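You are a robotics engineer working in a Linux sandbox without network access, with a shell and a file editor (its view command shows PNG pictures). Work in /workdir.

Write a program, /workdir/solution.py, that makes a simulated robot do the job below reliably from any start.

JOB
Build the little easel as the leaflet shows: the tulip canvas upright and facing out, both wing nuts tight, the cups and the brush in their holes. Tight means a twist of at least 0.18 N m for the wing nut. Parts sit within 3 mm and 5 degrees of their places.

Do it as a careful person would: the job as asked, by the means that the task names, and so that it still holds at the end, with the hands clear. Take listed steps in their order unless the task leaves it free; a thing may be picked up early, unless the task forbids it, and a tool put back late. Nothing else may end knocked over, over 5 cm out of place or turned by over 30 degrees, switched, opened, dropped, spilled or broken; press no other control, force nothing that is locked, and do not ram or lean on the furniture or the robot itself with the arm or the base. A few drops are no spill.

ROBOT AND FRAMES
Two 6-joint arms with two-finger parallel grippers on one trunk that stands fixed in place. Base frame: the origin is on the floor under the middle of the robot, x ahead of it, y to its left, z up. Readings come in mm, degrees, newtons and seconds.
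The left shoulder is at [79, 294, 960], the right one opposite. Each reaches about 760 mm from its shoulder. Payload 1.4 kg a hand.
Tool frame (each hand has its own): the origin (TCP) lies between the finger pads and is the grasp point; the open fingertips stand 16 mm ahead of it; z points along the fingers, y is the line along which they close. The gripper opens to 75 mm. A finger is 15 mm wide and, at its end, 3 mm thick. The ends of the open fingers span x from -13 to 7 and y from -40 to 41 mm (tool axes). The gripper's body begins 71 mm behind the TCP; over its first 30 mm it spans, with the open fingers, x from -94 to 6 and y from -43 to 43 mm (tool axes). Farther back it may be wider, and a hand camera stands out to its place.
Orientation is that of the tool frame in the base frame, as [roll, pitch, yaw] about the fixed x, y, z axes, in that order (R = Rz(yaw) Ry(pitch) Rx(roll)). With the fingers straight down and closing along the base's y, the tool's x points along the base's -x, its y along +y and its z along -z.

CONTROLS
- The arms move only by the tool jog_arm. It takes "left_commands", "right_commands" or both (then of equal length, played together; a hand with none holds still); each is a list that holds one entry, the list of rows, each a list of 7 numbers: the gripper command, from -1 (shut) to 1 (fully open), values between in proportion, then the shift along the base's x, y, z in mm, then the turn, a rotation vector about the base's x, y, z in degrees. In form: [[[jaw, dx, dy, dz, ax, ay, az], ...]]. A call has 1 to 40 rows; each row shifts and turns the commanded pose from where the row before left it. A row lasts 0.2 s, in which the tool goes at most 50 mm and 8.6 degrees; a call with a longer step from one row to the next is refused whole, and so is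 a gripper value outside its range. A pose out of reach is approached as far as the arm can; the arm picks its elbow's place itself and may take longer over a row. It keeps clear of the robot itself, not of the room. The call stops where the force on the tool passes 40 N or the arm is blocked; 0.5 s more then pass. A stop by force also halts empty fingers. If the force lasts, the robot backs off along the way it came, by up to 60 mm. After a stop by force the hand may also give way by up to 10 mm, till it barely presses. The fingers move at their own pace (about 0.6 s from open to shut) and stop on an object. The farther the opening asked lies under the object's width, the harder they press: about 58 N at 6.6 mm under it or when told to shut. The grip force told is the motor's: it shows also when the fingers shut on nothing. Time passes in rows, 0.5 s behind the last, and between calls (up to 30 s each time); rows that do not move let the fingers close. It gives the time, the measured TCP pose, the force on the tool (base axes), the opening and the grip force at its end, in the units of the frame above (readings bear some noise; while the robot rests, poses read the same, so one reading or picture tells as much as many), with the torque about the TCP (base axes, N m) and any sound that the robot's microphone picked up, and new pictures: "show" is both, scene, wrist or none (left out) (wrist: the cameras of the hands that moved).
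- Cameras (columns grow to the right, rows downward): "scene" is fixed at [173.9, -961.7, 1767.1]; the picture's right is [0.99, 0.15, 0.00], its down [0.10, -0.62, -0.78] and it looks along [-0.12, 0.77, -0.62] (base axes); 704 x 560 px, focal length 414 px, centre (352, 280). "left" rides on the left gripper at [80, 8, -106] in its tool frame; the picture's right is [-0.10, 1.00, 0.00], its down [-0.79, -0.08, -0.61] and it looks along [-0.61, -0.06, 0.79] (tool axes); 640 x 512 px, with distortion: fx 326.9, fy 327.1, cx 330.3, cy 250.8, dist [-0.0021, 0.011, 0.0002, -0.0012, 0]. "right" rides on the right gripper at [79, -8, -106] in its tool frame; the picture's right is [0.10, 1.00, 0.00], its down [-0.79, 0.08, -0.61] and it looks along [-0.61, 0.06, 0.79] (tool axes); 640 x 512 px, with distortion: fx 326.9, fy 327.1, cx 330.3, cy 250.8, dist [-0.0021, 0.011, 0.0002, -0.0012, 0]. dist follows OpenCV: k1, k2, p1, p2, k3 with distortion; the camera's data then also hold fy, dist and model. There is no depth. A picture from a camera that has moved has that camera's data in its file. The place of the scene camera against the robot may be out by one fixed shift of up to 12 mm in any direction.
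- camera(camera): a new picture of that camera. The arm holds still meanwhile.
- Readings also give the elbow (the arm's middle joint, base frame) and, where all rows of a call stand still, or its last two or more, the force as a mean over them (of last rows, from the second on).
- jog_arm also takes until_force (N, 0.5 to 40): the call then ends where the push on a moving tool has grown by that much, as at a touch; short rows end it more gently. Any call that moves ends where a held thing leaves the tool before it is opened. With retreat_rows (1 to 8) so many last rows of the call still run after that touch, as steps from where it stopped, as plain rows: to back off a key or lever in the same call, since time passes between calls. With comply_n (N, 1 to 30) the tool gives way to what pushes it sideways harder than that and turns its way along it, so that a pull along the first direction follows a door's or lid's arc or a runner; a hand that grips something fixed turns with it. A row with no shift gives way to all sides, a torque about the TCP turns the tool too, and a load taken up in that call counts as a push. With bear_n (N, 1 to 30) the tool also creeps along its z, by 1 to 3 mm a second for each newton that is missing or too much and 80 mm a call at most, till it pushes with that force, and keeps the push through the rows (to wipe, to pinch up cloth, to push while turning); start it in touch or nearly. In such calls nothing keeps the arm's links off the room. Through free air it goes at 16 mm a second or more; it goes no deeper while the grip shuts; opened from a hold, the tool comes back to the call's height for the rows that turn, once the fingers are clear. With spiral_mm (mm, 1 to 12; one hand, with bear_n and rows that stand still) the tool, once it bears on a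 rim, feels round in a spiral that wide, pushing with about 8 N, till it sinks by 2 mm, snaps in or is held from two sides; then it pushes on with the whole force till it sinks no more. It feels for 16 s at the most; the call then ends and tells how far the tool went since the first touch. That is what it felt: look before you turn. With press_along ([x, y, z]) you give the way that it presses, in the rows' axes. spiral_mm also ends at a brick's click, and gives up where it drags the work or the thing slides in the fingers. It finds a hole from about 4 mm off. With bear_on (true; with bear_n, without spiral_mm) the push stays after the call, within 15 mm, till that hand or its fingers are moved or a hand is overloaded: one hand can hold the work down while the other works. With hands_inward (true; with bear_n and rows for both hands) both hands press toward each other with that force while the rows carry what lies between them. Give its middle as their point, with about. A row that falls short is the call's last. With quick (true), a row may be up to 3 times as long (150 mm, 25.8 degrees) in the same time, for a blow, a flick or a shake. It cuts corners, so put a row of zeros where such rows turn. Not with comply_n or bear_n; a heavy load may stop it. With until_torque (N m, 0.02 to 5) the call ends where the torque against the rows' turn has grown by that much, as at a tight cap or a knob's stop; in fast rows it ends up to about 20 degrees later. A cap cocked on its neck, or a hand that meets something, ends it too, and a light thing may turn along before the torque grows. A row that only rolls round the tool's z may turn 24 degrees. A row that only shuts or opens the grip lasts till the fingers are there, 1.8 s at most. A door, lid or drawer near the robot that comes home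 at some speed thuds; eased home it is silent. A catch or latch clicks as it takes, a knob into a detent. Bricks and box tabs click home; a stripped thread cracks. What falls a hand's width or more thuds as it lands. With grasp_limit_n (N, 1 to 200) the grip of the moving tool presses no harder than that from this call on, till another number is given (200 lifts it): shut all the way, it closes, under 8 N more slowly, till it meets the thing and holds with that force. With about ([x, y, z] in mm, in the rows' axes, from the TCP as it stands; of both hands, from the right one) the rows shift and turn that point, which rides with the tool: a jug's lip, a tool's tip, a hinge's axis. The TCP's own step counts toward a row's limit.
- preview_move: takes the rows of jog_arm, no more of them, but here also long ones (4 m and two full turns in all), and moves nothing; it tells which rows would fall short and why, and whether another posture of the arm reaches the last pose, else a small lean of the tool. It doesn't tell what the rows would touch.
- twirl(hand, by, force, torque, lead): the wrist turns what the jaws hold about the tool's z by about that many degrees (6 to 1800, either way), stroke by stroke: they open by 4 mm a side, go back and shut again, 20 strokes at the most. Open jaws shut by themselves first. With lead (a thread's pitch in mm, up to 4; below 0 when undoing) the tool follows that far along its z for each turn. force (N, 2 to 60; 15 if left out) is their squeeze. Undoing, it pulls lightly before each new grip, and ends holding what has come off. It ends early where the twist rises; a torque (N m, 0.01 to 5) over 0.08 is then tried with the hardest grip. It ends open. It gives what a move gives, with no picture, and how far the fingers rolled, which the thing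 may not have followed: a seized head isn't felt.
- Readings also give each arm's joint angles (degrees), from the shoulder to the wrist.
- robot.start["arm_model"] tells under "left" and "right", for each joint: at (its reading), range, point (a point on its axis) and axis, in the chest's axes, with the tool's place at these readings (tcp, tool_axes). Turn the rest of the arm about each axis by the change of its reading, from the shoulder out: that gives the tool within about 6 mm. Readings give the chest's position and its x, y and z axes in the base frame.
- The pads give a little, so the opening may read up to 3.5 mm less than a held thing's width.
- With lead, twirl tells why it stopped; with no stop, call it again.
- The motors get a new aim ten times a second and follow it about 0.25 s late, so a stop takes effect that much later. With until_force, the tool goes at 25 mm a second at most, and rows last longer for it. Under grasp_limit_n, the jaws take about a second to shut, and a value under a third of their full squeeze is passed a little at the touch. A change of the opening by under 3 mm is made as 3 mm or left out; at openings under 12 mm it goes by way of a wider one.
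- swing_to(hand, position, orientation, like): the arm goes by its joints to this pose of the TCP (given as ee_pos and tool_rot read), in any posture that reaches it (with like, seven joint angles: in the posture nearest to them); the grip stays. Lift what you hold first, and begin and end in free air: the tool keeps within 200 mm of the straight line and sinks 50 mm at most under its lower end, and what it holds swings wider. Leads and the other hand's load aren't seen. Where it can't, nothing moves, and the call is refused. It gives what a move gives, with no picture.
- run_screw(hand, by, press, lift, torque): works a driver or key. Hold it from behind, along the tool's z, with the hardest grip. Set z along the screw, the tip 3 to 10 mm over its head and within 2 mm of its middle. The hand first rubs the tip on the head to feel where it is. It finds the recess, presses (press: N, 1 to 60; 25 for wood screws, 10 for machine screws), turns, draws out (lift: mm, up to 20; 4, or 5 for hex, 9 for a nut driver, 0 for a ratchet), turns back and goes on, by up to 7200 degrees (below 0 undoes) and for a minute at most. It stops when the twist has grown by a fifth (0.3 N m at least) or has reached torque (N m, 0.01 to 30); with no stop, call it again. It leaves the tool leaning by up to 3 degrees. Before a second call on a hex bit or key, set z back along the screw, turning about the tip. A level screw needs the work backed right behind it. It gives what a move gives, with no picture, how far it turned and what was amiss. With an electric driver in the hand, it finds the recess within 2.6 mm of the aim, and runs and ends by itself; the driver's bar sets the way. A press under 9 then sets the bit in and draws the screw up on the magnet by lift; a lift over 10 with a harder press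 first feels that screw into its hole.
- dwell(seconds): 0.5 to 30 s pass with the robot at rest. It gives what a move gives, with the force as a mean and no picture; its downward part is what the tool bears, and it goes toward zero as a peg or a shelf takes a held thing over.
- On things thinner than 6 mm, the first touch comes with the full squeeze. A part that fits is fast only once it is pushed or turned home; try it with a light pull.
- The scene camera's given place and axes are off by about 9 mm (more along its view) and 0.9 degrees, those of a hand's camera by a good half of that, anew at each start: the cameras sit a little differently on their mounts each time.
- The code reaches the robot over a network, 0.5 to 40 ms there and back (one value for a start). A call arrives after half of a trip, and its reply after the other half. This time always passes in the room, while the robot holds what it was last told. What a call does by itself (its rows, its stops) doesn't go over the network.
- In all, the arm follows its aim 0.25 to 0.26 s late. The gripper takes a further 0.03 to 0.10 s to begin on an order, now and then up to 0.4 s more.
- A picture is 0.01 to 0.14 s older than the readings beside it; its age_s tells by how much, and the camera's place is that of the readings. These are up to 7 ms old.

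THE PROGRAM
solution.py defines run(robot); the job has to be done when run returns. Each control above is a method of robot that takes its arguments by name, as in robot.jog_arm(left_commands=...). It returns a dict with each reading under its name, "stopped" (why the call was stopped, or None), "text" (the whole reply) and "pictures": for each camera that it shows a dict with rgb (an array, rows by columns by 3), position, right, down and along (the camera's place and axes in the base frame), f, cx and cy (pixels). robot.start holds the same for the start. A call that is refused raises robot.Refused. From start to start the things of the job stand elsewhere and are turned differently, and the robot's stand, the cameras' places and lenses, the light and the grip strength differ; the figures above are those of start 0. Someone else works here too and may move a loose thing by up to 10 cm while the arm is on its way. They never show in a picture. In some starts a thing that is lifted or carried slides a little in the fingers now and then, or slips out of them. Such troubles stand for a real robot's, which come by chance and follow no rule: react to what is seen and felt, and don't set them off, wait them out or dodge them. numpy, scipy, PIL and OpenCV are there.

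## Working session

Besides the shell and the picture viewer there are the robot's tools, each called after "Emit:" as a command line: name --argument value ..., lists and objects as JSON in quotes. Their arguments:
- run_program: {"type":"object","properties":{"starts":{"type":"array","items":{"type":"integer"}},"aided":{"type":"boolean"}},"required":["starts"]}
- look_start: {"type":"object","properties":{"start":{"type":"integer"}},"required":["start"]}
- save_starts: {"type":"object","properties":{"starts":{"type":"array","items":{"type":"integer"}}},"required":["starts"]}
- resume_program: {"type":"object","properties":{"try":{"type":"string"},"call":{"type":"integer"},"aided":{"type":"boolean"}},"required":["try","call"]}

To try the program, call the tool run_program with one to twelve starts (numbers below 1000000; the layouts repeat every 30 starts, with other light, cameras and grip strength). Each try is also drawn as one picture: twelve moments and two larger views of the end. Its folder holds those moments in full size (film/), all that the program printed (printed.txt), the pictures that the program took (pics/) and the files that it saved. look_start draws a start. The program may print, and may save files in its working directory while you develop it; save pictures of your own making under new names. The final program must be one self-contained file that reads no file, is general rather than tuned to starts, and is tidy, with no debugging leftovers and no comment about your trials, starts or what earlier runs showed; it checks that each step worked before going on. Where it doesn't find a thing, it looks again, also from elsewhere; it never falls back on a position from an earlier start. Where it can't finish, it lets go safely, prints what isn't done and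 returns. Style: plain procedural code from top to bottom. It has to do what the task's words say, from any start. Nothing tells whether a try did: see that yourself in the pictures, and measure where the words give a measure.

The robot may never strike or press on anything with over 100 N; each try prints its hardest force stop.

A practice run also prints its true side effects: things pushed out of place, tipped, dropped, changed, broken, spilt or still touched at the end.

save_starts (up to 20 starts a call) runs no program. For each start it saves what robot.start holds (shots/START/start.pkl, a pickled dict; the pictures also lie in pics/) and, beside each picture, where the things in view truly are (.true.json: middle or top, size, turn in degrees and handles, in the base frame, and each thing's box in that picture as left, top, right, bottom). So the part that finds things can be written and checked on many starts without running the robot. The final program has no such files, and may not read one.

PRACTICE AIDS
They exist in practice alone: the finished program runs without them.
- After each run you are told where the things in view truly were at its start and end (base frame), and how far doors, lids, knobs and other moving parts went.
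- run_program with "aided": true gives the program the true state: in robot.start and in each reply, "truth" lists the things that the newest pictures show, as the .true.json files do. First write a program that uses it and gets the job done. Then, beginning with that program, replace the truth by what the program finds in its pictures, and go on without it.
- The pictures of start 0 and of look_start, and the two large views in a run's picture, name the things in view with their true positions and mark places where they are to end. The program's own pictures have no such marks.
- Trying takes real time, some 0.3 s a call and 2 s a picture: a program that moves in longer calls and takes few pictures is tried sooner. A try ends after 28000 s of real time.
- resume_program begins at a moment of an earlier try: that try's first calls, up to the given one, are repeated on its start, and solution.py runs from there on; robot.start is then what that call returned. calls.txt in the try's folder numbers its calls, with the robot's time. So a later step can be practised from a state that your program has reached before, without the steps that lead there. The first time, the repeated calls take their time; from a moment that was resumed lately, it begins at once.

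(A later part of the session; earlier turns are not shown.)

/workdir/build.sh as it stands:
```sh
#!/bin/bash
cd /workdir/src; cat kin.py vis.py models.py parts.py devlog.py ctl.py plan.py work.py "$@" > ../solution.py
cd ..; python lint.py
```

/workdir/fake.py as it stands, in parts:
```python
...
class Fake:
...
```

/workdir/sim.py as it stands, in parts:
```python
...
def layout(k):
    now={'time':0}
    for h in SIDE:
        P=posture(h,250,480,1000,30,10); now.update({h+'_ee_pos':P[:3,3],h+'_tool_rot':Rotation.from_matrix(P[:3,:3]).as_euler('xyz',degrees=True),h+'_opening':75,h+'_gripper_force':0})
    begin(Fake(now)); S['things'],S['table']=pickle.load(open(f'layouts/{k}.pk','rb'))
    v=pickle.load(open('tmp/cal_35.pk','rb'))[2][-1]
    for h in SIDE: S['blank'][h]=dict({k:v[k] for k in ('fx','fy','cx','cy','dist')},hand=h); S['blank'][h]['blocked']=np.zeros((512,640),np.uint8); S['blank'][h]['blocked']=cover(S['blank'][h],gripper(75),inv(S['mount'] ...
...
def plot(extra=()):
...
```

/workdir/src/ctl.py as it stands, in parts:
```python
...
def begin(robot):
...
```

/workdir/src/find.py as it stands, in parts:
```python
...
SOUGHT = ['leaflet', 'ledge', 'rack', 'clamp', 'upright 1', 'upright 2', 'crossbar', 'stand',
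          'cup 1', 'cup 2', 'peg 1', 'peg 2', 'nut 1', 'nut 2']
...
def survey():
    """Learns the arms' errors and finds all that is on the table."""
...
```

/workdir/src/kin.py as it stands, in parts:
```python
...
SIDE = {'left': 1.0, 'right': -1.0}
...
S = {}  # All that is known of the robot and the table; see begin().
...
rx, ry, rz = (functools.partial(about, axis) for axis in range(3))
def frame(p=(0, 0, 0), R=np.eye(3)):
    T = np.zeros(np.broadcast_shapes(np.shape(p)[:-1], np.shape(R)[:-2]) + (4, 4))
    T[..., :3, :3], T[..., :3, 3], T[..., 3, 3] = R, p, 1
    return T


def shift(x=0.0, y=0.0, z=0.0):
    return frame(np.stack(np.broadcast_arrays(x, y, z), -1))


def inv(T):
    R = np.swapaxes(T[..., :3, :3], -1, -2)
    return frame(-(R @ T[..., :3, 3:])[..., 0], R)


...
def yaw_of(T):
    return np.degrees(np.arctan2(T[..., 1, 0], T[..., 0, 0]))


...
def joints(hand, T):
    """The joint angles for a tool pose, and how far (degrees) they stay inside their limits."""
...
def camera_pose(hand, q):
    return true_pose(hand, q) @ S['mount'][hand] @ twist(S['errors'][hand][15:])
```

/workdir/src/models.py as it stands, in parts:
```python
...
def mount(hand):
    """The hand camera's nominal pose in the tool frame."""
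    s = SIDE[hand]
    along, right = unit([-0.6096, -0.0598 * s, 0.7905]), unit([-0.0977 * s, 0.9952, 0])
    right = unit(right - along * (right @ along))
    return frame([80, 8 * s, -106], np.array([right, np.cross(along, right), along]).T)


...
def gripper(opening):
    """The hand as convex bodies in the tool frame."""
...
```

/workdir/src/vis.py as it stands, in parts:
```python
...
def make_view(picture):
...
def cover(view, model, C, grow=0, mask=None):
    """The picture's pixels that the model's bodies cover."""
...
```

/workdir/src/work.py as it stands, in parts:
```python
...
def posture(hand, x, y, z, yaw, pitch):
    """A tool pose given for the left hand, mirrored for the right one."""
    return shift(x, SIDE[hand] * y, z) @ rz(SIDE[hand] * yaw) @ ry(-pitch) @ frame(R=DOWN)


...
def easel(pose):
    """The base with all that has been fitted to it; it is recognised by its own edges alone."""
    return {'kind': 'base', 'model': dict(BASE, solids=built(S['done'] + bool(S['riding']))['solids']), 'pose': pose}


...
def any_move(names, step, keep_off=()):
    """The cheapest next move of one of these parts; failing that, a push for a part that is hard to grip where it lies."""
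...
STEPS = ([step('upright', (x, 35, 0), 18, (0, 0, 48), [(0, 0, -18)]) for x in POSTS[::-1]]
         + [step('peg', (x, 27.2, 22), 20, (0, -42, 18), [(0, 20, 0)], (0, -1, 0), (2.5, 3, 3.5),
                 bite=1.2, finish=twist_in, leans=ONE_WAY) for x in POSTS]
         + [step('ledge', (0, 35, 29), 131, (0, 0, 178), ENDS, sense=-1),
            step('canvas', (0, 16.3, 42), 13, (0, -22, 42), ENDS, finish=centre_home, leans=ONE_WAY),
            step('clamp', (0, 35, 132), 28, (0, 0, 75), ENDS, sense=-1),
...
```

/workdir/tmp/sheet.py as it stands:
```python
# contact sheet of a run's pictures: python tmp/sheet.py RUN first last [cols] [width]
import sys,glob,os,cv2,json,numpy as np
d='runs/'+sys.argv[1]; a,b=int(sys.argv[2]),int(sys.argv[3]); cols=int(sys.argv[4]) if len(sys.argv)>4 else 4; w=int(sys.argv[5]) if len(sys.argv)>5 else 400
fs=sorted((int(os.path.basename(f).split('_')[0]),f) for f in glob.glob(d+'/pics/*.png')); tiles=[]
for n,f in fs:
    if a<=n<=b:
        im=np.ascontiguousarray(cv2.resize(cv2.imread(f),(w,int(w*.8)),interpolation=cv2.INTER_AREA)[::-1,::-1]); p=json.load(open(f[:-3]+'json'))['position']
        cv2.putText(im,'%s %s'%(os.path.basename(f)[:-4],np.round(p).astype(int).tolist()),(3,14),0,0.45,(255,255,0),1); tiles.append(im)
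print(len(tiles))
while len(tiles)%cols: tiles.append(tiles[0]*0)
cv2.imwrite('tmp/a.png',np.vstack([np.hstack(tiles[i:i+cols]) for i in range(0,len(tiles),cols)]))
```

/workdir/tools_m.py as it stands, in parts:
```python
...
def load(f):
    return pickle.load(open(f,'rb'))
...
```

```bash
cd /workdir; export OMP_NUM_THREADS=1; cat sim.py | head -80; ./build.sh find.py job.py; timeout 500 python sim.py 8 | tail -30 | cut -c1-220; cat runs/057_start368/printed.txt; wc -l runs/057_start368/calls.txt
```

```text
# offline planning test: python sim.py 0,1,2 [v]
exec(open('/workdir/fake.py').read())
def layout(k):
    now={'time':0}
    for h in SIDE:
        P=posture(h,250,480,1000,30,10); now.update({h+'_ee_pos':P[:3,3],h+'_tool_rot':Rotation.from_matrix(P[:3,:3]).as_euler('xyz',degrees=True),h+'_opening':75,h+'_gripper_force':0})
    begin(Fake(now)); S['things'],S['table']=pickle.load(open(f'layouts/{k}.pk','rb'))
    v=pickle.load(open('tmp/cal_35.pk','rb'))[2][-1]
    for h in SIDE: S['blank'][h]=dict({k:v[k] for k in ('fx','fy','cx','cy','dist')},hand=h); S['blank'][h]['blocked']=np.zeros((512,640),np.uint8); S['blank'][h]['blocked']=cover(S['blank'][h],gripper(75),inv(S['mount'][h]),3)
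def follow_base(*a): return True
def is_there(name,step): return step['kind']!='brush' or stands_straight(name)
def see_fitted(view,name,step):
    t=S['things'][name]; t['looks']=t.get('looks',0)+1
    return frame(step['out']*(14 if t['looks']==1 else 0))@step['goal'],S['things']['base']['pose']
def study_base(*a): pass
def screw_down(name,step):
    c=both_hands(wrench_costs,step,without(name))[0]; OUT.append('wrench%.0f/%.0f'%tuple(c)); assert np.isfinite(c.min()); return True
def hunt(name): S['doubts'].discard(name)
def line_up(step,hands): return True
def watch(*a): return []
OUT=[]
insert0=insert
def insert(step,goal,hands):
    try: insert0(step,goal,hands)
    except Trouble as e:
        if 'did not go in' not in str(e): raise
        glide(S['held']['hand'],way_in(step,goal,{'peg':14,'nut':5}.get(step['kind'],0)))
def log(*a):
    if VERB[0] and a[0] not in('  settle','gripped','lifted'): print(round(time.time()-t0),*[round(float(x),2) if isinstance(x,(float,np.floating)) else x for x in a],flush=True)
    if a[0]=='=== MOVE': OUT.append('mv(%s %s %.0f%s)'%(a[1],a[2][0],a[3],' a%d'%a[4] if a[4] else ' DRAG%s'%a[5][:2].round() if a[5] is not None and len(a[5])==3 else ''))
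    if a[0]=='=== FIT': OUT.append('%s%s%.0f'%(a[1][:3],a[2][0].upper(),a[3]))
    if a[0]=='TROUBLE':
        OUT.append('[%s%s]'%(a[1],a[2]))
        if sum(o[0]=='[' for o in OUT)>2: raise a[1]
    if a[0]=='pinch': OUT.append('pinch%.0f/%.0f'%tuple(a[1]))
    if a[0]=='slid': OUT.append('slide')
def plot(extra=()):
    im=np.full((400,700,3),255,np.uint8)
    def px(P): return np.int32(np.c_[350-P[:,1]/2,440-P[:,0]/2])
    for n,t in list(S['things'].items())+list(extra):
        for b in t['model']['solids'][:(1 if n=='leaflet' else 99)]: cv2.polylines(im,[cv2.convexHull(px(apply(t['pose'],b['corners'])))],True,(0,0,0) if n else (0,0,255),1)
        if n=='base':
            for c,a,r in BASE['rings']: cv2.circle(im,tuple(px(apply(t['pose'],[c]))[0].tolist()),int(r/2),(255,0,0),1)
        cv2.putText(im,n,tuple(px(t['pose'][None,:3,3])[0].tolist()),0,.35,(0,120,0))
    cv2.rectangle(im,(350-218,440-82),(350+218,400),(128,128,128),-1)
    for x in range(200,801,100): cv2.putText(im,str(x),(0,440-x//2),0,.3,(0,0,0))
    for y in range(-600,601,100): cv2.putText(im,str(y),(340-y//2,10),0,.3,(0,0,0))
    return im
if __name__=='__main__':
  VERB[0]=len(sys.argv)>2
  for k in map(int,sys.argv[1].split(',')):
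    layout(k); t0=time.time(); OUT.clear()
    try:
        while S['done']<len(STEPS):
            if any(t["kind"]==STEPS[S['done']]['kind'] for t in S['things'].values()): finish_step()
            else: S['done']+=1; S['things']['base']=easel(S['things']['base']['pose']); OUT.append('-')
    except Trouble as e: pickle.dump({k:v for k,v in S.items() if k!='robot'},open(f'tmp/fail{k}.pk','wb')); OUT.append('FAILED %s'%e)
    print(k,'site' in S and (S['site'][:2,3].round(),round(float(yaw_of(S['site'])))),' '.join(OUT),'%.0fs'%(time.time()-t0),flush=True)
8 (array([392.,  30.]), -100) mv(upright 1 l 6) mv(cup 1 l 6) mv(peg 2 r 11) slide slide uprL2 uprL3 pegR6 pinch4/inf mv(peg 1 r 11) pegL7 pinchinf/4 ledL5 mv(canvas l 13 a3) canL2 claL2 mv(crossbar r 9 DRAG[-93.  58.]) 
Stopped because the crossbar is out of reach - still to be fitted: crossbar, washer, washer, nut, nut, cup, cup, brush
571 runs/057_start368/calls.txt
```

```bash
cd /workdir; export OMP_NUM_THREADS=1; ls runs/057_start368/pics/*.png | tail -22 | xargs -n1 basename | tr '\n' ' '; tail -50 runs/057_start368/calls.txt | tr '\n' ';' | cut -c1-1500; python tmp/sheet.py 057_start368 500 600 5 340; ls runs/056_start331; cat lg.sh; cat replay.py | head -60
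```

```text
496_left.png 508_right.png 511_left.png 522_left.png 523_right.png 526_left.png 527_right.png 532_left.png 533_right.png 537_left.png 538_right.png 542_left.png 543_right.png 549_right.png 552_left.png 571_right.png 581_right.png 582_left.png 584_right.png 585_left.png 598_right.png 601_left.png 522 1181.8 s jog_arm;523 1182.5 s jog_arm;524 1183.3 s jog_arm;525 1184.0 s jog_arm;526 1185.2 s jog_arm;527 1186.9 s jog_arm;528 1194.2 s jog_arm;529 1200.8 s jog_arm;530 1200.8 s camera;531 1200.9 s camera;532 1202.4 s jog_arm;533 1202.4 s camera;534 1202.5 s camera;535 1203.6 s jog_arm;536 1211.2 s jog_arm;537 1212.3 s jog_arm;538 1213.3 s jog_arm;539 1215.2 s jog_arm;540 1217.4 s jog_arm;541 1219.1 s jog_arm;542 1220.1 s jog_arm;543 1221.0 s jog_arm;544 1222.2 s jog_arm;545 1223.9 s jog_arm;546 1224.0 s camera;547 1239.1 s jog_arm;548 1242.9 s jog_arm;549 1242.9 s camera;550 1244.0 s jog_arm;551 1245.0 s jog_arm;552 1245.8 s jog_arm;553 1246.5 s jog_arm;554 1247.3 s jog_arm;555 1248.0 s jog_arm;556 1248.8 s jog_arm;557 1250.9 s jog_arm;558 1252.7 s jog_arm;559 1255.9 s jog_arm;560 1257.2 s jog_arm;561 1258.0 s jog_arm;562 1259.1 s jog_arm;563 1260.3 s jog_arm;564 1262.0 s jog_arm;565 1267.6 s jog_arm;566 1273.3 s jog_arm;567 1279.2 s jog_arm;568 1284.9 s jog_arm;569 1290.5 s jog_arm;570 1296.4 s jog_arm;571 1317.2 s jog_arm;
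20
calls.pk
calls.txt
film
film.png
fits.pk
log.txt
pics
printed.txt
solution.py
state_1012.pk
state_1027.pk
state_1028.pk
state_1042.pk
state_1056.pk
state_1057.pk
state_107.pk
state_1071.pk
state_1088.pk
state_120.pk
state_138.pk
state_141.pk
state_156.pk
state_158.pk
state_171.pk
state_185.pk
state_186.pk
state_202.pk
state_215.pk
state_216.pk
state_233.pk
state_245.pk
state_268.pk
state_286.pk
state_303.pk
state_319.pk
state_334.pk
state_349.pk
state_368.pk
state_382.pk
state_396.pk
state_397.pk
state_412.pk
state_449.pk
state_450.pk
state_46.pk
state_463.pk
state_464.pk
state_466.pk
state_480.pk
state_501.pk
state_502.pk
state_516.pk
state_538.pk
state_539.pk
state_553.pk
state_569.pk
state_570.pk
state_587.pk
state_60.pk
state_603.pk
state_605.pk
state_621.pk
state_646.pk
state_800.pk
state_804.pk
state_818.pk
state_83.pk
state_832.pk
state_996.pk
views.pk
#!/bin/bash
for d in runs/$1*; do echo "## $d"; grep -v "fit \|calibrate\|mount\|settle\|line_up\|leans\|watch\|frame\|eased\|gripped\|'base'" $d/log.txt | cut -c1-${2:-150}; done
# feeds solution.py the logged replies of a dev run: python replay.py RUN_DIR [calls]
import sys,os,re
exec(open('/workdir/dev.py').read())
d=os.path.abspath(sys.argv[1]); limit=int(sys.argv[2]) if len(sys.argv)>2 else 10**6
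views={v['n']:v for v in run_views(d)}; calls={c['n']:c for c in loadall(d+'/calls.pk')}
class End(BaseException): pass
class R:
    class Refused(Exception): pass
    def __init__(s):
        s.n=0; s.worst=0
        s.start=pickle.load(open(glob.glob('/workdir/shots/%d/start.pkl'%(int(d.split('start')[1])%30))[0],'rb'))
        s.start=dict(s.start); c=calls[1]; h=c['hand']; T=c['aims'][0]
        s.start.update({k:v for k,v in c['now'].items()})
        s.start[h+'_ee_pos']=T[:3,3].tolist(); s.start[h+'_tool_rot']=Rotation.from_matrix(T[:3,:3]).as_euler('xyz',degrees=True).tolist(); s.now=s.start
    def step(s,table,what):
        s.n+=1
        if s.n>limit: raise End('limit')
        if table is not None and s.n not in table: raise End('call %d is not a %s'%(s.n,what))
    def jog_arm(s,**kw):
        s.step(calls,'move'); c=calls[s.n]; rows=np.array(kw[c['hand']+'_commands'][0])
        diff=norm(G['S']['aim'][c['hand']][:3,3]+rows[:,1:4].sum(0)-c['aims'][-1][:3,3]); s.worst=max(s.worst,diff)
        if diff>3: raise End('call %d differs by %.1f'%(s.n,diff))
        s.now=c['now']; return s.now
    def swing_to(s,**kw): s.step(None,''); return dict(s.now,stopped=None)
    def camera(s,camera):
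        s.step(views,'view'); v=views[s.n]
        return {'pictures':{camera:{'rgb':cv2.imread(v['file'])[:,:,::-1].copy(),'f':v['fx'],'fy':v['fy'],'cx':v['cx'],'cy':v['cy'],'dist':v['dist']}}}
G={}; exec(compile(open('/workdir/solution.py').read(),'solution.py','exec'),G); r=R(); os.chdir('/tmp')
try: G['run'](r)
except End as e: print('ended:',e)
print('calls',r.n,'of',max(calls),'done',G['S']['done'],'largest difference %.2f'%r.worst)
```

View /workdir/tmp/a.png

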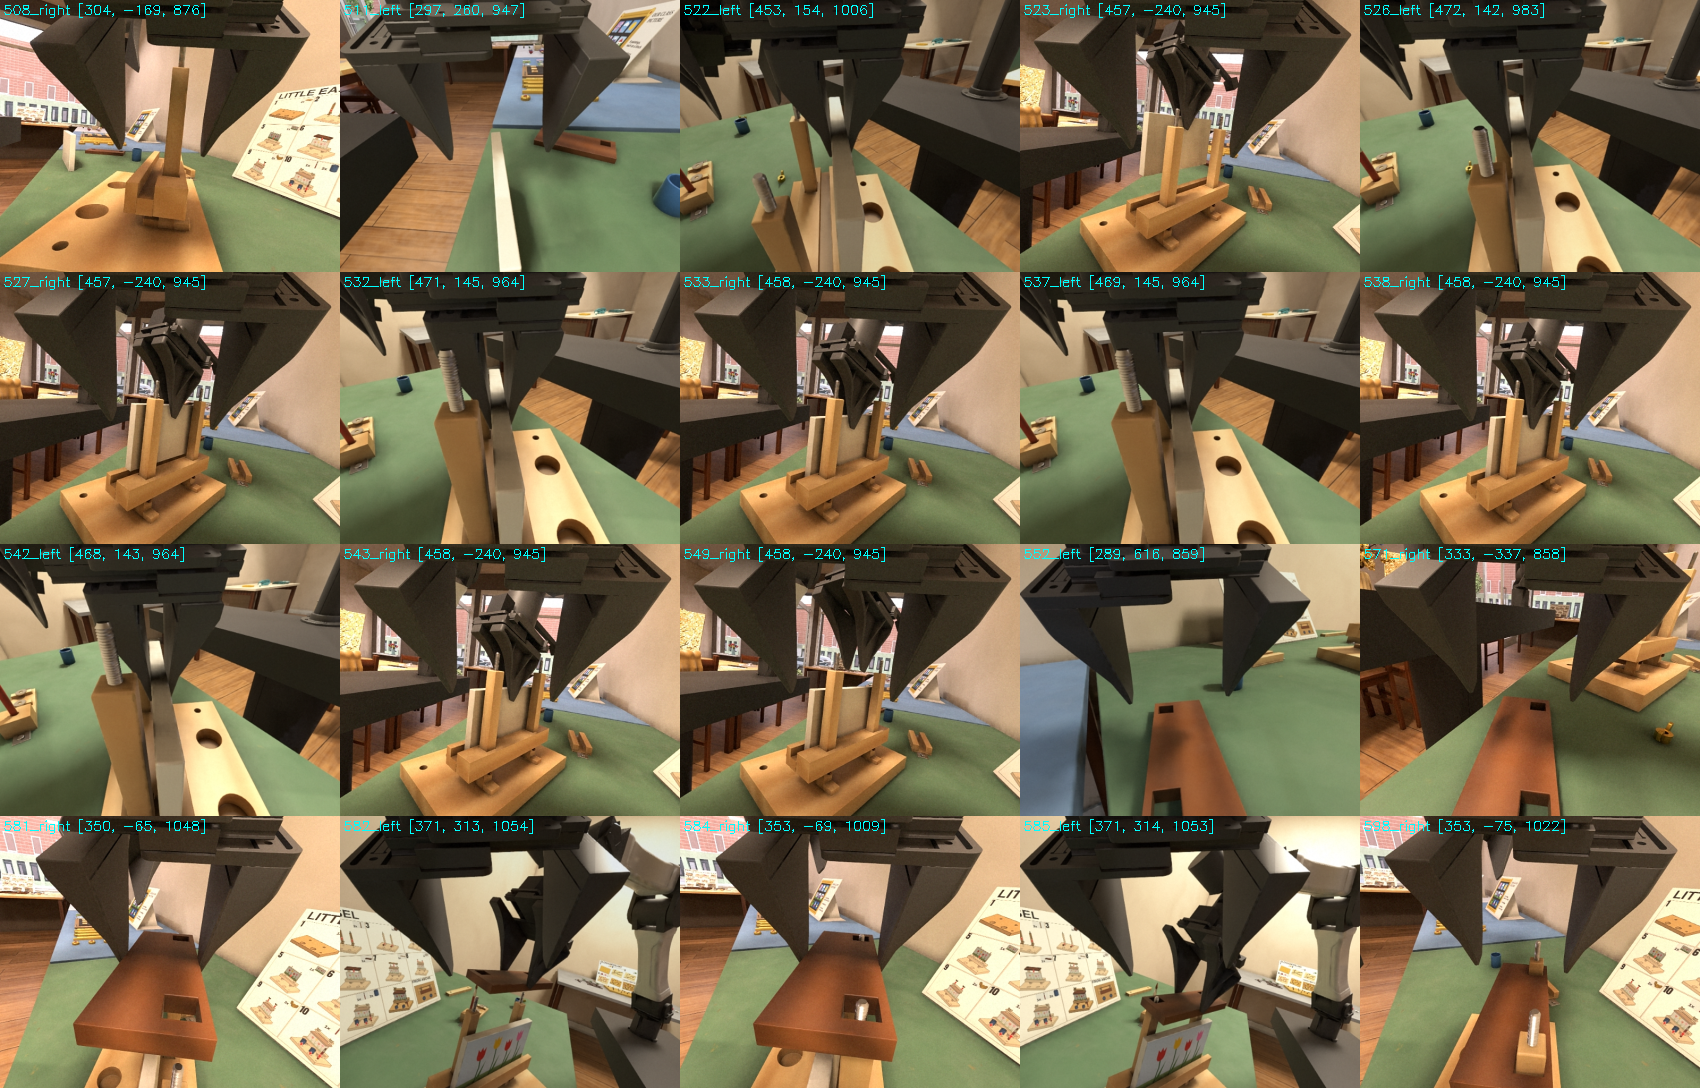

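```bash
cd /workdir; export OMP_NUM_THREADS=1; cat > tmp/t180.py <<'E'
import sys; sys.argv=['x']
src=open('/workdir/sim.py').read().split("if __name__")[0]; exec(src)
layout(8)
for n,t in S['things'].items(): print(n,t['pose'][:3,3].round(),round(float(yaw_of(t['pose']))))
print(S['table'])
cv2.imwrite('tmp/a.png',cv2.resize(plot(),None,fx=2,fy=2))
for n in ['upright 1','upright 2','peg 1','peg 2','ledge','canvas','clamp']: S['things'].pop(n)
S['done']=7; S['site']=shift(398,52,766)@rz(-100); S['things']['base']=easel(S['site'])
P=S['things']['crossbar']['pose']
for dx in (-10,0,5,10,20):
    S['things']['crossbar']['pose']=shift(dx)@P; t0=time.time()
    m=any_move(['crossbar'],STEPS[7]); print(dx,m['name'],m['cost'],'motion' in m and m['path'][-1].round(),m.get('askew'),round(time.time()-t0),flush=True)
E
python tmp/t180.py; grep -h "^[0-9. ]*things" runs/04[89]_start*/log.txt runs/050_*/log.txt 2>/dev/null | grep -o "'crossbar': \[[^]]*\]" | grep "\[[67]" ; ls runs | grep -E "start(8|38|68|98|128|158|188|218|248|278|308|338)$"
```

```text
base [519.  -6. 766.] 11
leaflet [717. -13. 740.] -90
ledge [ 442. -252.  740.] -18
rack [ 565. -182.  740.] 0
brush [ 565. -182.  744.] 0
washer 1 [ 565. -237.  756.] 0
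washer 2 [ 564. -282.  756.] 0
clamp [513. 246. 740.] -85
upright 1 [410. 147. 748.] 86
upright 2 [282.  83. 748.] 72
crossbar [ 705. -355.  740.] -101
stand [576. 260. 740.] 90
canvas [576. 260. 745.] -90
cup 1 [ 308. -113.  740.] 135
cup 2 [ 454. -425.  740.] -90
peg 1 [ 300. -224.  747.] -98
peg 2 [341. -24. 747.] 85
nut 1 [ 363. -143.  740.] 9
nut 2 [ 420. -141.  740.] -122
[[ 230.38 -578.62]
 [ 868.38  621.38]]
-10 crossbar 8.239560132166202 [-84.  42.   0.] 0.0 8
0 crossbar 8.806575499651148 [-93.  58.   0.] 0.0 8
5 crossbar 8.826357534822893 [-93.  58.   0.] 0.0 8
10 crossbar 9.057015382016242 [-93.  58.   0.] 0.0 7
20 crossbar 9.083963906234686 [-84.  42.   0.] 0.0 7
012_start38
036_start8
039_start8
043_start98
046_start158
048_start218
049_start218
050_start248
```

View /workdir/runs/057_start368/film.png

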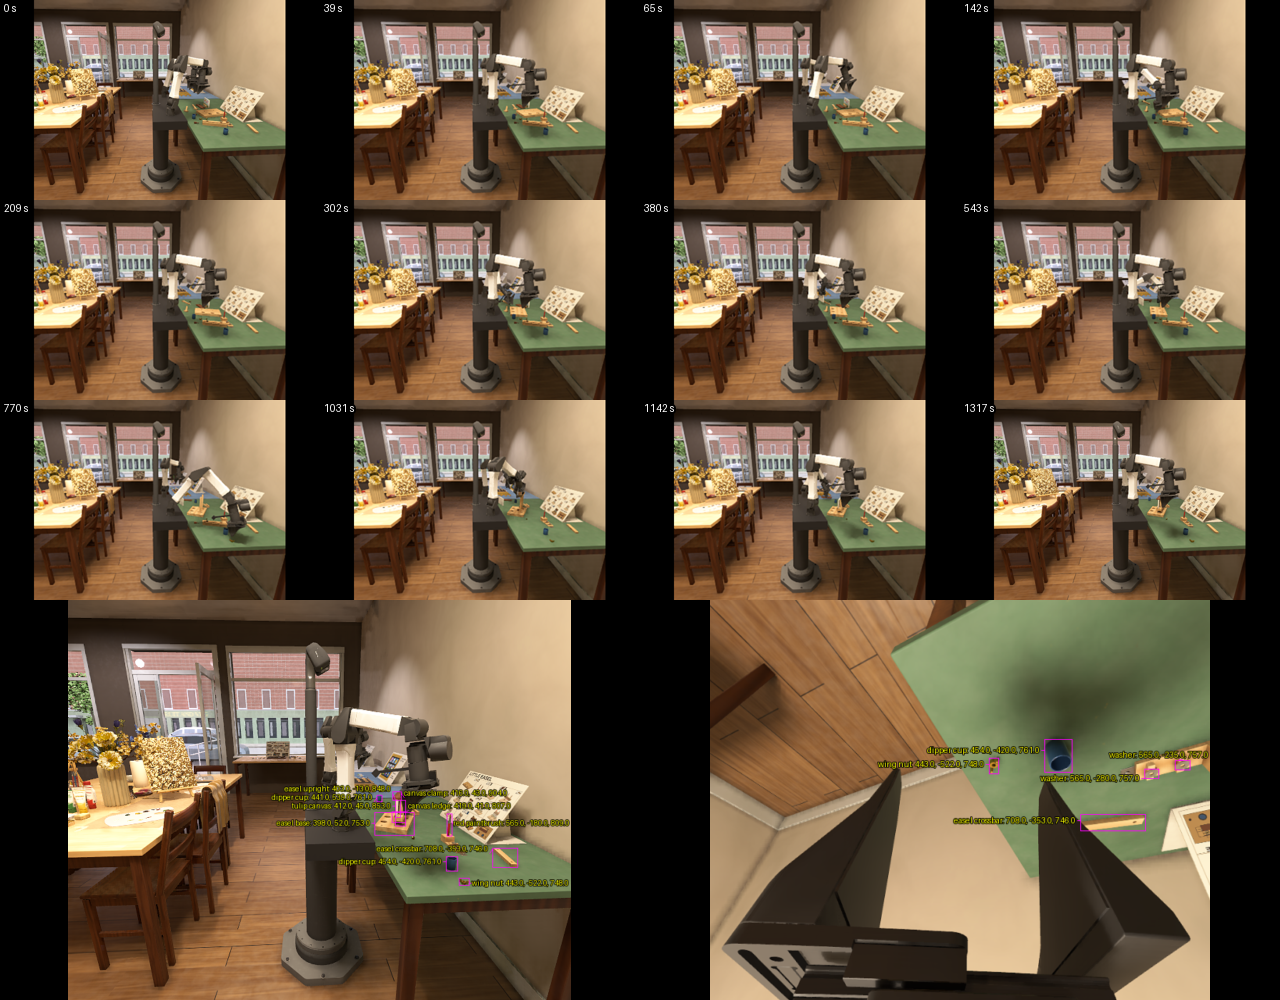

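```bash
cd /workdir; export OMP_NUM_THREADS=1; cp runs/057_start368/pics/601_left.png tmp/b.png; cat runs/057_start368/pics/601_left.json | head -c 600; echo; ls runs/057_start368/pics/*.png | wc -l; grep -c camera runs/057_start368/calls.txt; grep camera runs/057_start368/calls.txt | tail -22 | tr '\n' ';'; python tmp/sheet.py 057_start368 0 100 6 300
```

```text
{"position": [380.3, 412.0, 899.8], "right": [-0.0974, 0.9952, 0.006], "down": [0.4973, 0.0434, 0.8665], "along": [0.8621, 0.0874, -0.4992], "f": 326.9, "cx": 330.3, "cy": 250.8, "fy": 327.1, "dist": [-0.0021, 0.011, 0.0002, -0.0012, 0], "model": "radial", "age_s": 0.04}
107
104
447 1030.7 s camera;459 1053.9 s camera;462 1067.2 s camera;472 1092.8 s camera;473 1092.9 s camera;476 1095.1 s camera;477 1095.1 s camera;482 1106.2 s camera;483 1106.2 s camera;487 1109.6 s camera;488 1109.7 s camera;492 1112.9 s camera;493 1113.0 s camera;499 1119.4 s camera;502 1134.1 s camera;520 1179.8 s camera;530 1200.8 s camera;531 1200.9 s camera;533 1202.4 s camera;534 1202.5 s camera;546 1224.0 s camera;549 1242.9 s camera;26
```

View /workdir/tmp/b.png

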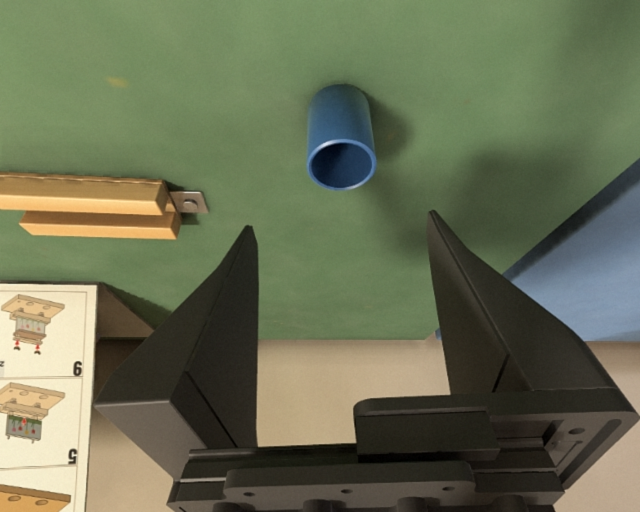

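View /workdir/tmp/a.png

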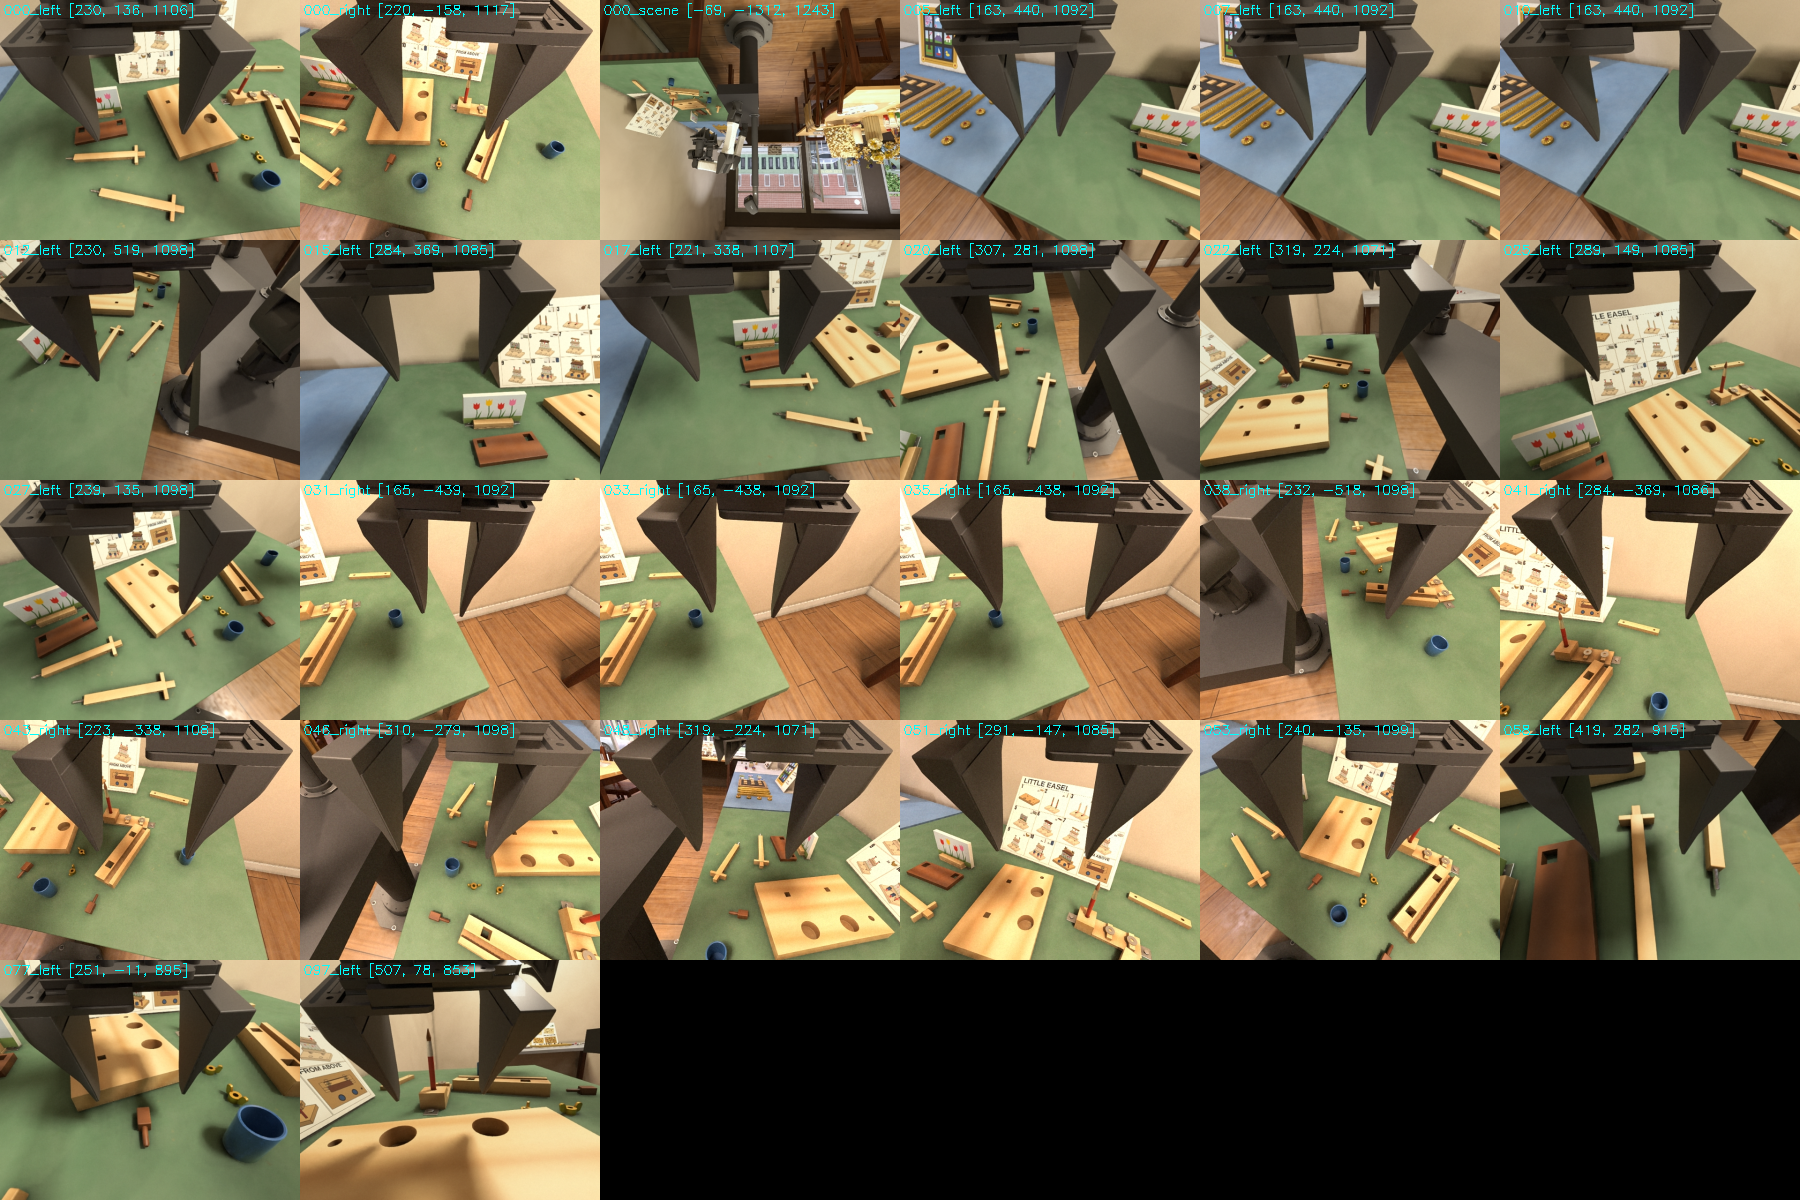

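```bash
cd /workdir; export OMP_NUM_THREADS=1; cat fake.py | head -30; cat dev.py | head -40; cat > tmp/resurvey.py <<'E'
# replays the survey of any run from its pictures: python tmp/resurvey.py RUN...
import sys,json
exec(open('/workdir/fake.py').read())
QUIET=[False]
def log(*a):
    if not QUIET[0] and a[0] in('locate','things'): print(*[x.round(2) if isinstance(x,np.ndarray) else x for x in a],flush=True)
class Out(BaseException): pass
def resurvey(run):
    fs=sorted((int(os.path.basename(f).split('_')[0]),f) for f in glob.glob('/workdir/runs/%s/pics/*.png'%run))
    fs=[f for n,f in fs if n>0][:20]; wid=[30,50]+[75]*8+[30,50]+[75]*8
    now={'time':0}
    for h in SIDE:
        P=posture(h,250,480,1000,30,10); now.update({h+'_ee_pos':P[:3,3],h+'_tool_rot':Rotation.from_matrix(P[:3,:3]).as_euler('xyz',degrees=True),h+'_opening':75,h+'_gripper_force':0})
    begin(Fake(now)); VIEWS.clear()
    def look(hand):
        if not fs: raise Out()
        f=fs.pop(0); j=json.load(open(f[:-3]+'json')); assert hand in f
        R=np.array([j['right'],j['down'],j['along']]).T; u,_,vt=np.linalg.svd(R)
        view=make_view(dict(j,rgb=cv2.imread(f)[:,:,::-1].copy()))
        view.update(hand=hand,q=joints(hand,frame(j['position'],u@vt)@inv(mount(hand)))[0],opening=wid.pop(0),file=f)
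        view['pose']=camera_pose(hand,view['q']); view['blocked']=cover(view,gripper(round(view['opening'])),inv(S['mount'][hand]),3); VIEWS.append(view)
        return view
    globals().update(look=look,travel=lambda *a:None,park=lambda *a:None,set_grip=lambda *a:None)
    try: survey()
    except Out: print('hunt needed', [n for n in SOUGHT if n not in S['things']])
VIEWS=[]
if __name__=='__main__':
    for run in sys.argv[1:]: resurvey(run)
E
time python tmp/resurvey.py 057_start368 | cut -c1-900
```

```text
# offline kinematic stand-in, for planner tests
import sys,os,glob,time,pickle,json
os.chdir('/workdir')
FILES=['kin','vis','models','parts','devlog','ctl','plan','find','work','job']
for f in FILES:
    if os.path.exists(f'src/{f}.py'): exec(compile(open(f'src/{f}.py').read(),f'src/{f}.py','exec'))
from tools_m import *
VERB=[0]
def log(*a):
    if VERB[0]: print(*[round(float(x),2) if isinstance(x,(float,np.floating)) else x for x in a])
def log_call(*a): D['n']+=1
def log_fit(*a): pass
def log_truth(*a): pass
def checkpoint(**k): pass
class Fake:
    class Refused(Exception): pass
    def __init__(s,now): s.now=dict(now,stopped=None,text='',left_force=0,right_force=0); s.start=s.now; s.width=0
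    def jog_arm(s,**kw):
        s.now=dict(s.now)
        for h in SIDE:
            if h+'_commands' not in kw: continue
            T=S['aim'][h].copy()
            for r in kw[h+'_commands'][0]:
                assert norm(np.array(r[1:4]))<=50 and norm(np.array(r[4:]))<=8.6,r
                T=frame(T[:3,3]+r[1:4],rot(r[4:])@T[:3,:3]); s.now['time']+=.2
            s.now[h+'_ee_pos']=T[:3,3].tolist(); s.now[h+'_tool_rot']=Rotation.from_matrix(T[:3,:3]).as_euler('xyz',degrees=True).tolist()
            s.now[h+'_opening']=max((r[0]+1)*37.5,s.width if r[0]==-1 else 0); s.now['time']+=.5
        return s.now
def look(hand):
    D['v']+=1; q=angles(hand); return dict(S['blank'][hand],hand=hand,q=q,opening=opening(hand),pose=camera_pose(hand,q),n=0)
import sys,os,glob
os.chdir('/workdir')
for f in ('kin','vis','models','parts','ctl','plan','find'):
    if os.path.exists(f'src/{f}.py'): exec(compile(open(f'src/{f}.py').read(),f'src/{f}.py','exec'))
from tools_m import *
np.set_printoptions(precision=2,suppress=True,linewidth=180)
def campose(p): return frame(p['position'],Rotation.from_matrix(np.array([p['right'],p['down'],p['along']]).T).as_matrix())
def draw(view,items,scale=3,crop=None,pad=15,flip=True):
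    im=view['rgb'][:,:,::-1].astype(np.uint8); uvs=[]
    for model,C,*o in items:
        pts,_=contour(view,model,C,*o); uvs.append(project(view,apply(C,pts)))
    if crop is None:
        a=np.vstack(uvs); crop=(max(0,int(a[:,0].min()-pad)),max(0,int(a[:,1].min()-pad)),int(a[:,0].max()+pad),int(a[:,1].max()+pad))
    im=im[crop[1]:crop[3],crop[0]:crop[2]]
    if scale>50: scale=scale/max(im.shape[:2])
    im=cv2.resize(im,None,fx=scale,fy=scale,interpolation=cv2.INTER_CUBIC)
    for k,uv in enumerate(uvs):
        for u,v in (uv-crop[:2]+0.5)*scale-0.5: cv2.circle(im,(int(u*8),int(v*8)),8,((255,255,0),(255,0,255),(0,255,0),(0,0,255))[k%4],-1,cv2.LINE_AA,3)
    return np.ascontiguousarray(im[::-1,::-1]) if flip else im
def rectify(view,C,x0,x1,y0,y1,z,s=6,grid=10):
    g=np.stack(np.meshgrid(x0+(np.arange((x1-x0)*s))/s,y1-np.arange((y1-y0)*s)/s,[z]),-1)[:,:,0]
    im=sample(view['rgb'],project(view,apply(C,g)))[:,:,::-1].astype(np.uint8).copy(); ov=im.copy()
    for x in range(int(np.ceil(x0/grid))*grid,x1,grid):
        cv2.line(ov,((x-x0)*s,0),((x-x0)*s,9999),(255,255,255),1); cv2.putText(im,str(x),((x-x0)*s+1,10),0,0.35,(255,255,0),1)
    for y in range(int(np.ceil(y0/grid))*grid,y1,grid):
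        cv2.line(ov,(0,(y1-y)*s),(9999,(y1-y)*s),(255,255,255),1); cv2.putText(im,str(y),(0,(y1-y)*s-1),0,0.35,(255,255,0),1)
    return cv2.addWeighted(im,0.75,ov,0.25,0)
import json
def run_views(d):
    """views of a run (lazy): list of dicts with 'file'"""
    vs=loadall(d+'/views.pk'); fs=[f for f in sorted(glob.glob(d+'/pics/*.png'),key=lambda f:int(os.path.basename(f).split('_')[0])) if not os.path.basename(f).startswith('000_') and ('left.png' in f or 'right.png' in f)]
    if len(fs)!=len(vs): print("count mismatch",len(fs),len(vs)); fs=fs[-len(vs):]
    for v,f in zip(vs,fs): v['file']=f
    return vs
def full(v):
    w=make_view({'rgb':cv2.imread(v['file'])[:,:,::-1],'f':v['fx'],'fy':v['fy'],'cx':v['cx'],'cy':v['cy'],'dist':v['dist']}); w.update(v)
    w['blocked']=cover(w,gripper(round(v['opening'])),inv(v['mount']),3); return w
def rd(r,h): return frame(r[h+'_ee_pos'],Rotation.from_euler('xyz',r[h+'_tool_rot'],degrees=True).as_matrix())
def log(*a): pass
def truth_pose(t):Traceback (most recent call last):
  File "/workdir/tmp/resurvey.py", line 28, in <module>
    for run in sys.argv[1:]: resurvey(run)
                             ~~~~~~~~^^^^^
  File "/workdir/tmp/resurvey.py", line 24, in resurvey
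    try: survey()
         ~~~~~~^^
  File "src/find.py", line 284, in survey
    find_camera(hand)
    ~~~~~~~~~~~^^^^^^
  File "src/ctl.py", line 248, in find_camera
    views.append(look(hand))
                 ~~~~^^^^^^
  File "/workdir/tmp/resurvey.py", line 17, in look
    f=fs.pop(0); j=json.load(open(f[:-3]+'json')); assert hand in f
                                                          ^^^^^^^^^
AssertionError

real	0m0.956s
user	0m0.862s
sys	0m0.070s
```

```bash
cd /workdir; export OMP_NUM_THREADS=1; ls runs/057_start368/pics/*.png | head -26 | xargs -n1 basename | tr '\n' ' '; grep -n "^SIDE\|^def mount" -A3 src/kin.py src/vis.py | head -20
```

```text
000_left.png 000_right.png 000_scene.png 005_left.png 007_left.png 010_left.png 012_left.png 015_left.png 017_left.png 020_left.png 022_left.png 025_left.png 027_left.png 031_right.png 033_right.png 035_right.png 038_right.png 041_right.png 043_right.png 046_right.png 048_right.png 051_right.png 053_right.png 058_left.png 077_left.png 097_left.png src/kin.py:20:SIDE = {'left': 1.0, 'right': -1.0}
src/kin.py-21-OTHER = {'left': 'right', 'right': 'left'}
src/kin.py-22-Q_LOW = np.array([-148.0, -88.0, 30.0, -88.0, 2.0, -118.0])
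src/kin.py-23-Q_HIGH = np.array([173.0, 118.0, 175.0, 88.0, 178.0, 118.0])
```

```bash
cd /workdir; export OMP_NUM_THREADS=1; sed -i 's/assert hand in f/assert hand in f,(hand,f,len(fs))/' tmp/resurvey.py; python tmp/resurvey.py 057_start368 2>&1 | tail -1; grep -n "^def " tools_m.py src/devlog.py | cut -c1-100
```

```text
AssertionError: ('right', '/workdir/runs/057_start368/pics/027_left.png', 10)
tools_m.py:2:def montage(files, out, cols=3, rot=False, scale=1.0, crop=None):
tools_m.py:17:def load(f):
tools_m.py:19:def bgr(f):
tools_m.py:21:def pk(files,out,cols=3,scale=1.0,crop=None,rot=True):
tools_m.py:30:def loadall(f):
src/devlog.py:4:def log(*a):
src/devlog.py:7:def log_call(hand,part,options):
src/devlog.py:11:def log_view(view,reply):
src/devlog.py:15:def truth(name,hand=None):
src/devlog.py:18:def log_fit(view,name,model,result,others,delta):
src/devlog.py:22:def checkpoint(**extra):
src/devlog.py:24:def restore(robot,path):
src/devlog.py:26:def log_truth(name=None):
src/devlog.py:35:def restore_at(robot,run,n):
src/devlog.py:43:def log_end():
src/devlog.py:45:def log_swing(hand): D['n']+=1
```

```bash
cd /workdir; export OMP_NUM_THREADS=1; sed -i 's/        R=np.array(\[j/        if os.environ.get("DBG"): print(hand,f)\n        R=np.array([j/' tmp/resurvey.py; DBG=1 python tmp/resurvey.py 057_start368 2>&1 | head -12; sed -n 30,60p fake.py; cat src/devlog.py
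```

```text
left /workdir/runs/057_start368/pics/005_left.png
left /workdir/runs/057_start368/pics/007_left.png
left /workdir/runs/057_start368/pics/010_left.png
left /workdir/runs/057_start368/pics/012_left.png
left /workdir/runs/057_start368/pics/015_left.png
left /workdir/runs/057_start368/pics/017_left.png
left /workdir/runs/057_start368/pics/020_left.png
left /workdir/runs/057_start368/pics/022_left.png
left /workdir/runs/057_start368/pics/025_left.png
Traceback (most recent call last):
  File "/workdir/tmp/resurvey.py", line 29, in <module>
    for run in sys.argv[1:]: resurvey(run)
def sight(view,name,*a,**k):
    return dict(support=1,count=200,pose=S['things'][name]['pose'],C=inv(view['pose'])@S['things'][name]['pose'])
def tinted(v): return v
grasp0=grasp
def grasp(move): S['robot'].width=move['grip']['width']-.7; return grasp0(move)
beyond0=beyond
def beyond(hand,q,*a):
    held=S['held']; S['held']=None; r=beyond0(hand,q); S['held']=held; return r
def sight_held(view,*a,**k): return dict(support=1,count=200,pose=S['held']['pose'])
def line_up(step,hands): D['v']+=len(hands); return 2
def resume(path):
    e=restore(None,path); S['robot']=Fake(S['now']); S['now']=S['robot'].now; return e

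TRUE={'easel base':('base',(0,0,-13)),'easel upright':('upright',(0,0,82.5)),'ledge peg':('peg',(0,-1,0)),'canvas ledge':('ledge',(0,-10.25,13)),'tulip canvas':('canvas',(0,0,45)),
'canvas clamp':('clamp',(0,-14.6,6)),'easel crossbar':('crossbar',(0,0,6)),'washer':('washer',(0,0,1)),'wing nut':('nut',(0,0,8)),'dipper cup':('cup',(0,0,21)),'red paintbrush':('brush',(0,0,65))}
def things_from_truth(tr):
    out={}
    for t in tr:
        if t['name'] not in TRUE: continue
        kind,c=TRUE[t['name']]; P=shift(*t['centre'])@rz(t['yaw'])@(ry(90) if kind=='upright' else np.eye(4))@inv(frame(c))
        name=kind if kind not in('upright','peg','washer','nut','cup') else kind+(' 2' if kind+' 1' in out else ' 1')
        out[name]=dict(kind=kind,model=KINDS[kind]['model'],pose=P)
    b,c=out['brush']['pose'][:3,3],out['canvas']['pose'][:3,3]
    out['rack']=dict(kind='rack',model=RACK,pose=shift(b[0],b[1],TABLE)); out['stand']=dict(kind='stand',model=STAND,pose=shift(c[0],c[1],TABLE)@rz(-90))
    out['leaflet']=dict(kind='leaflet',model=shape(10,block(-5,100,-230,230,0,80),block(40,200,-230,230,80,170),block(90,200,-230,230,170,270)),pose=shift(b[0]+105,b[1]+230,TABLE))
    S['table']=(b[0]-348,b[1]-400,b[1]+800)
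    return out
SURVEY = [(400, 370, 1020, 5, 25), (300, 330, 1000, 0, 0), (300, 200, 990, -90, 0), (330, 110, 1000, -80, 22), (400, 110, 1020, -15, 25), (310, 100, 990, -20, 0)]
import pickle, time, os
np.set_printoptions(precision=2,suppress=True,linewidth=220)
D={'n':0,'v':0,'log':None,'calls':[],'t0':time.process_time()}
def log(*a):
    if D['log'] is None: D['log']=open('log.txt','w')
    print(f"[{D['n']}]",*[round(float(x),2) if isinstance(x,(float,np.floating)) else x for x in a],file=D['log']); D['log'].flush()
def log_call(hand,part,options):
    D['n']+=1; r=S['now']
    with open('calls.pk','ab') as f: pickle.dump(dict(n=D['n'],hand=hand,aims=part[[0,-2,-1]],rows=len(part)-1,options=options,jaw=S['jaw'][hand],now={k:v for k,v in r.items() if k!='pictures'}),f)
    if r['stopped'] or 'reach' in r['text']: log('!!',hand,r['stopped'],[l for l in r['text'].split('\n') if 'reach' in l])
def log_view(view,reply):
    D['n']+=1; view['n']=D['n']
    d={k:v for k,v in view.items() if k not in ('rgb','gx','gy','blocked')}; d['mount']=S['mount'][view['hand']]; d['truth']=D['truth']=reply.get('truth')
    with open('views.pk','ab') as f: pickle.dump(d,f)
def truth(name,hand=None):
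    r=S['robot'].camera(camera=hand or 'scene'); D['n']+=1
    return [t for t in r.get('truth',[]) if t['name']==name]
def log_fit(view,name,model,result,others,delta):
    log('  fit',name,'n',result['count'],'sup',result['support'],delta)
    pts=contour(view,model,result['C'],others)[0]
    with open('fits.pk','ab') as f: pickle.dump(dict(n=view['n'],name=name,uv=project(view,apply(result['C'],pts)),C=result['C'],support=result['support']),f)
def checkpoint(**extra):
    with open('state_%d.pk'%D['n'],'wb') as f: pickle.dump(({k:v for k,v in S.items() if k not in('robot','now','views')},{k:v for k,v in S['now'].items() if k!='pictures'},extra),f)
def restore(robot,path):
    s,now,extra=pickle.load(open(path,'rb')); S.clear(); S['pressing']=None; S.update(s); S['robot']=robot; S['now']=now; D['n']=int(path.split('_')[-1][:-3]); return extra
def log_truth(name=None):
    kinds={'base':'base','upright':'upright','peg':'peg','ledge':'canvas ledge','canvas':'tulip','clamp':'clamp','crossbar':'crossbar','washer':'washer','nut':'nut','cup':'cup','brush':'brush'}
    tr=D.get('truth') or []; b=[t for t in tr if t['name']=='easel base']
    if b: D['base']=shift(*b[0]['centre'])@shift(z=13)@rz(b[0]['yaw'])
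    if 'base' not in D: return
    for t in tr:
        if name is None or kinds[name.split()[0]] in t['name']:
            p=apply(inv(D['base']),t['centre'])
            if abs(p[0])<130 and abs(p[1])<85: log('  TRUTH',t['name'],p,'yaw',wrap(t['yaw']-yaw_of(D['base'])),'tilt',t['tilt'],t['foot_top_z'])
def restore_at(robot,run,n):
    import glob
    d=glob.glob('/workdir/runs/'+run+'*')[0]; k=max(k for k in [int(f.split('_')[-1][:-3]) for f in glob.glob(d+'/state_*.pk')] if k<=n); extra=restore(robot,d+'/state_%d.pk'%k); D['n']=n
    with open(d+'/calls.pk','rb') as f:
        while f.peek(1):
            c=pickle.load(f)
            if k<c['n']<=n: S['now']=c['now']; h=c['hand']; S['aim'][h]=c['aims'][-1]; S['jaw'][h]=c['jaw']; S['goal'][h]=tool(h)
    return extra
def log_end():
    log('END',S['done'],S['now']['time'],time.process_time()-D['t0']); print('calls',D['n'],'cpu',round(time.process_time()-D['t0']))
def log_swing(hand): D['n']+=1
```

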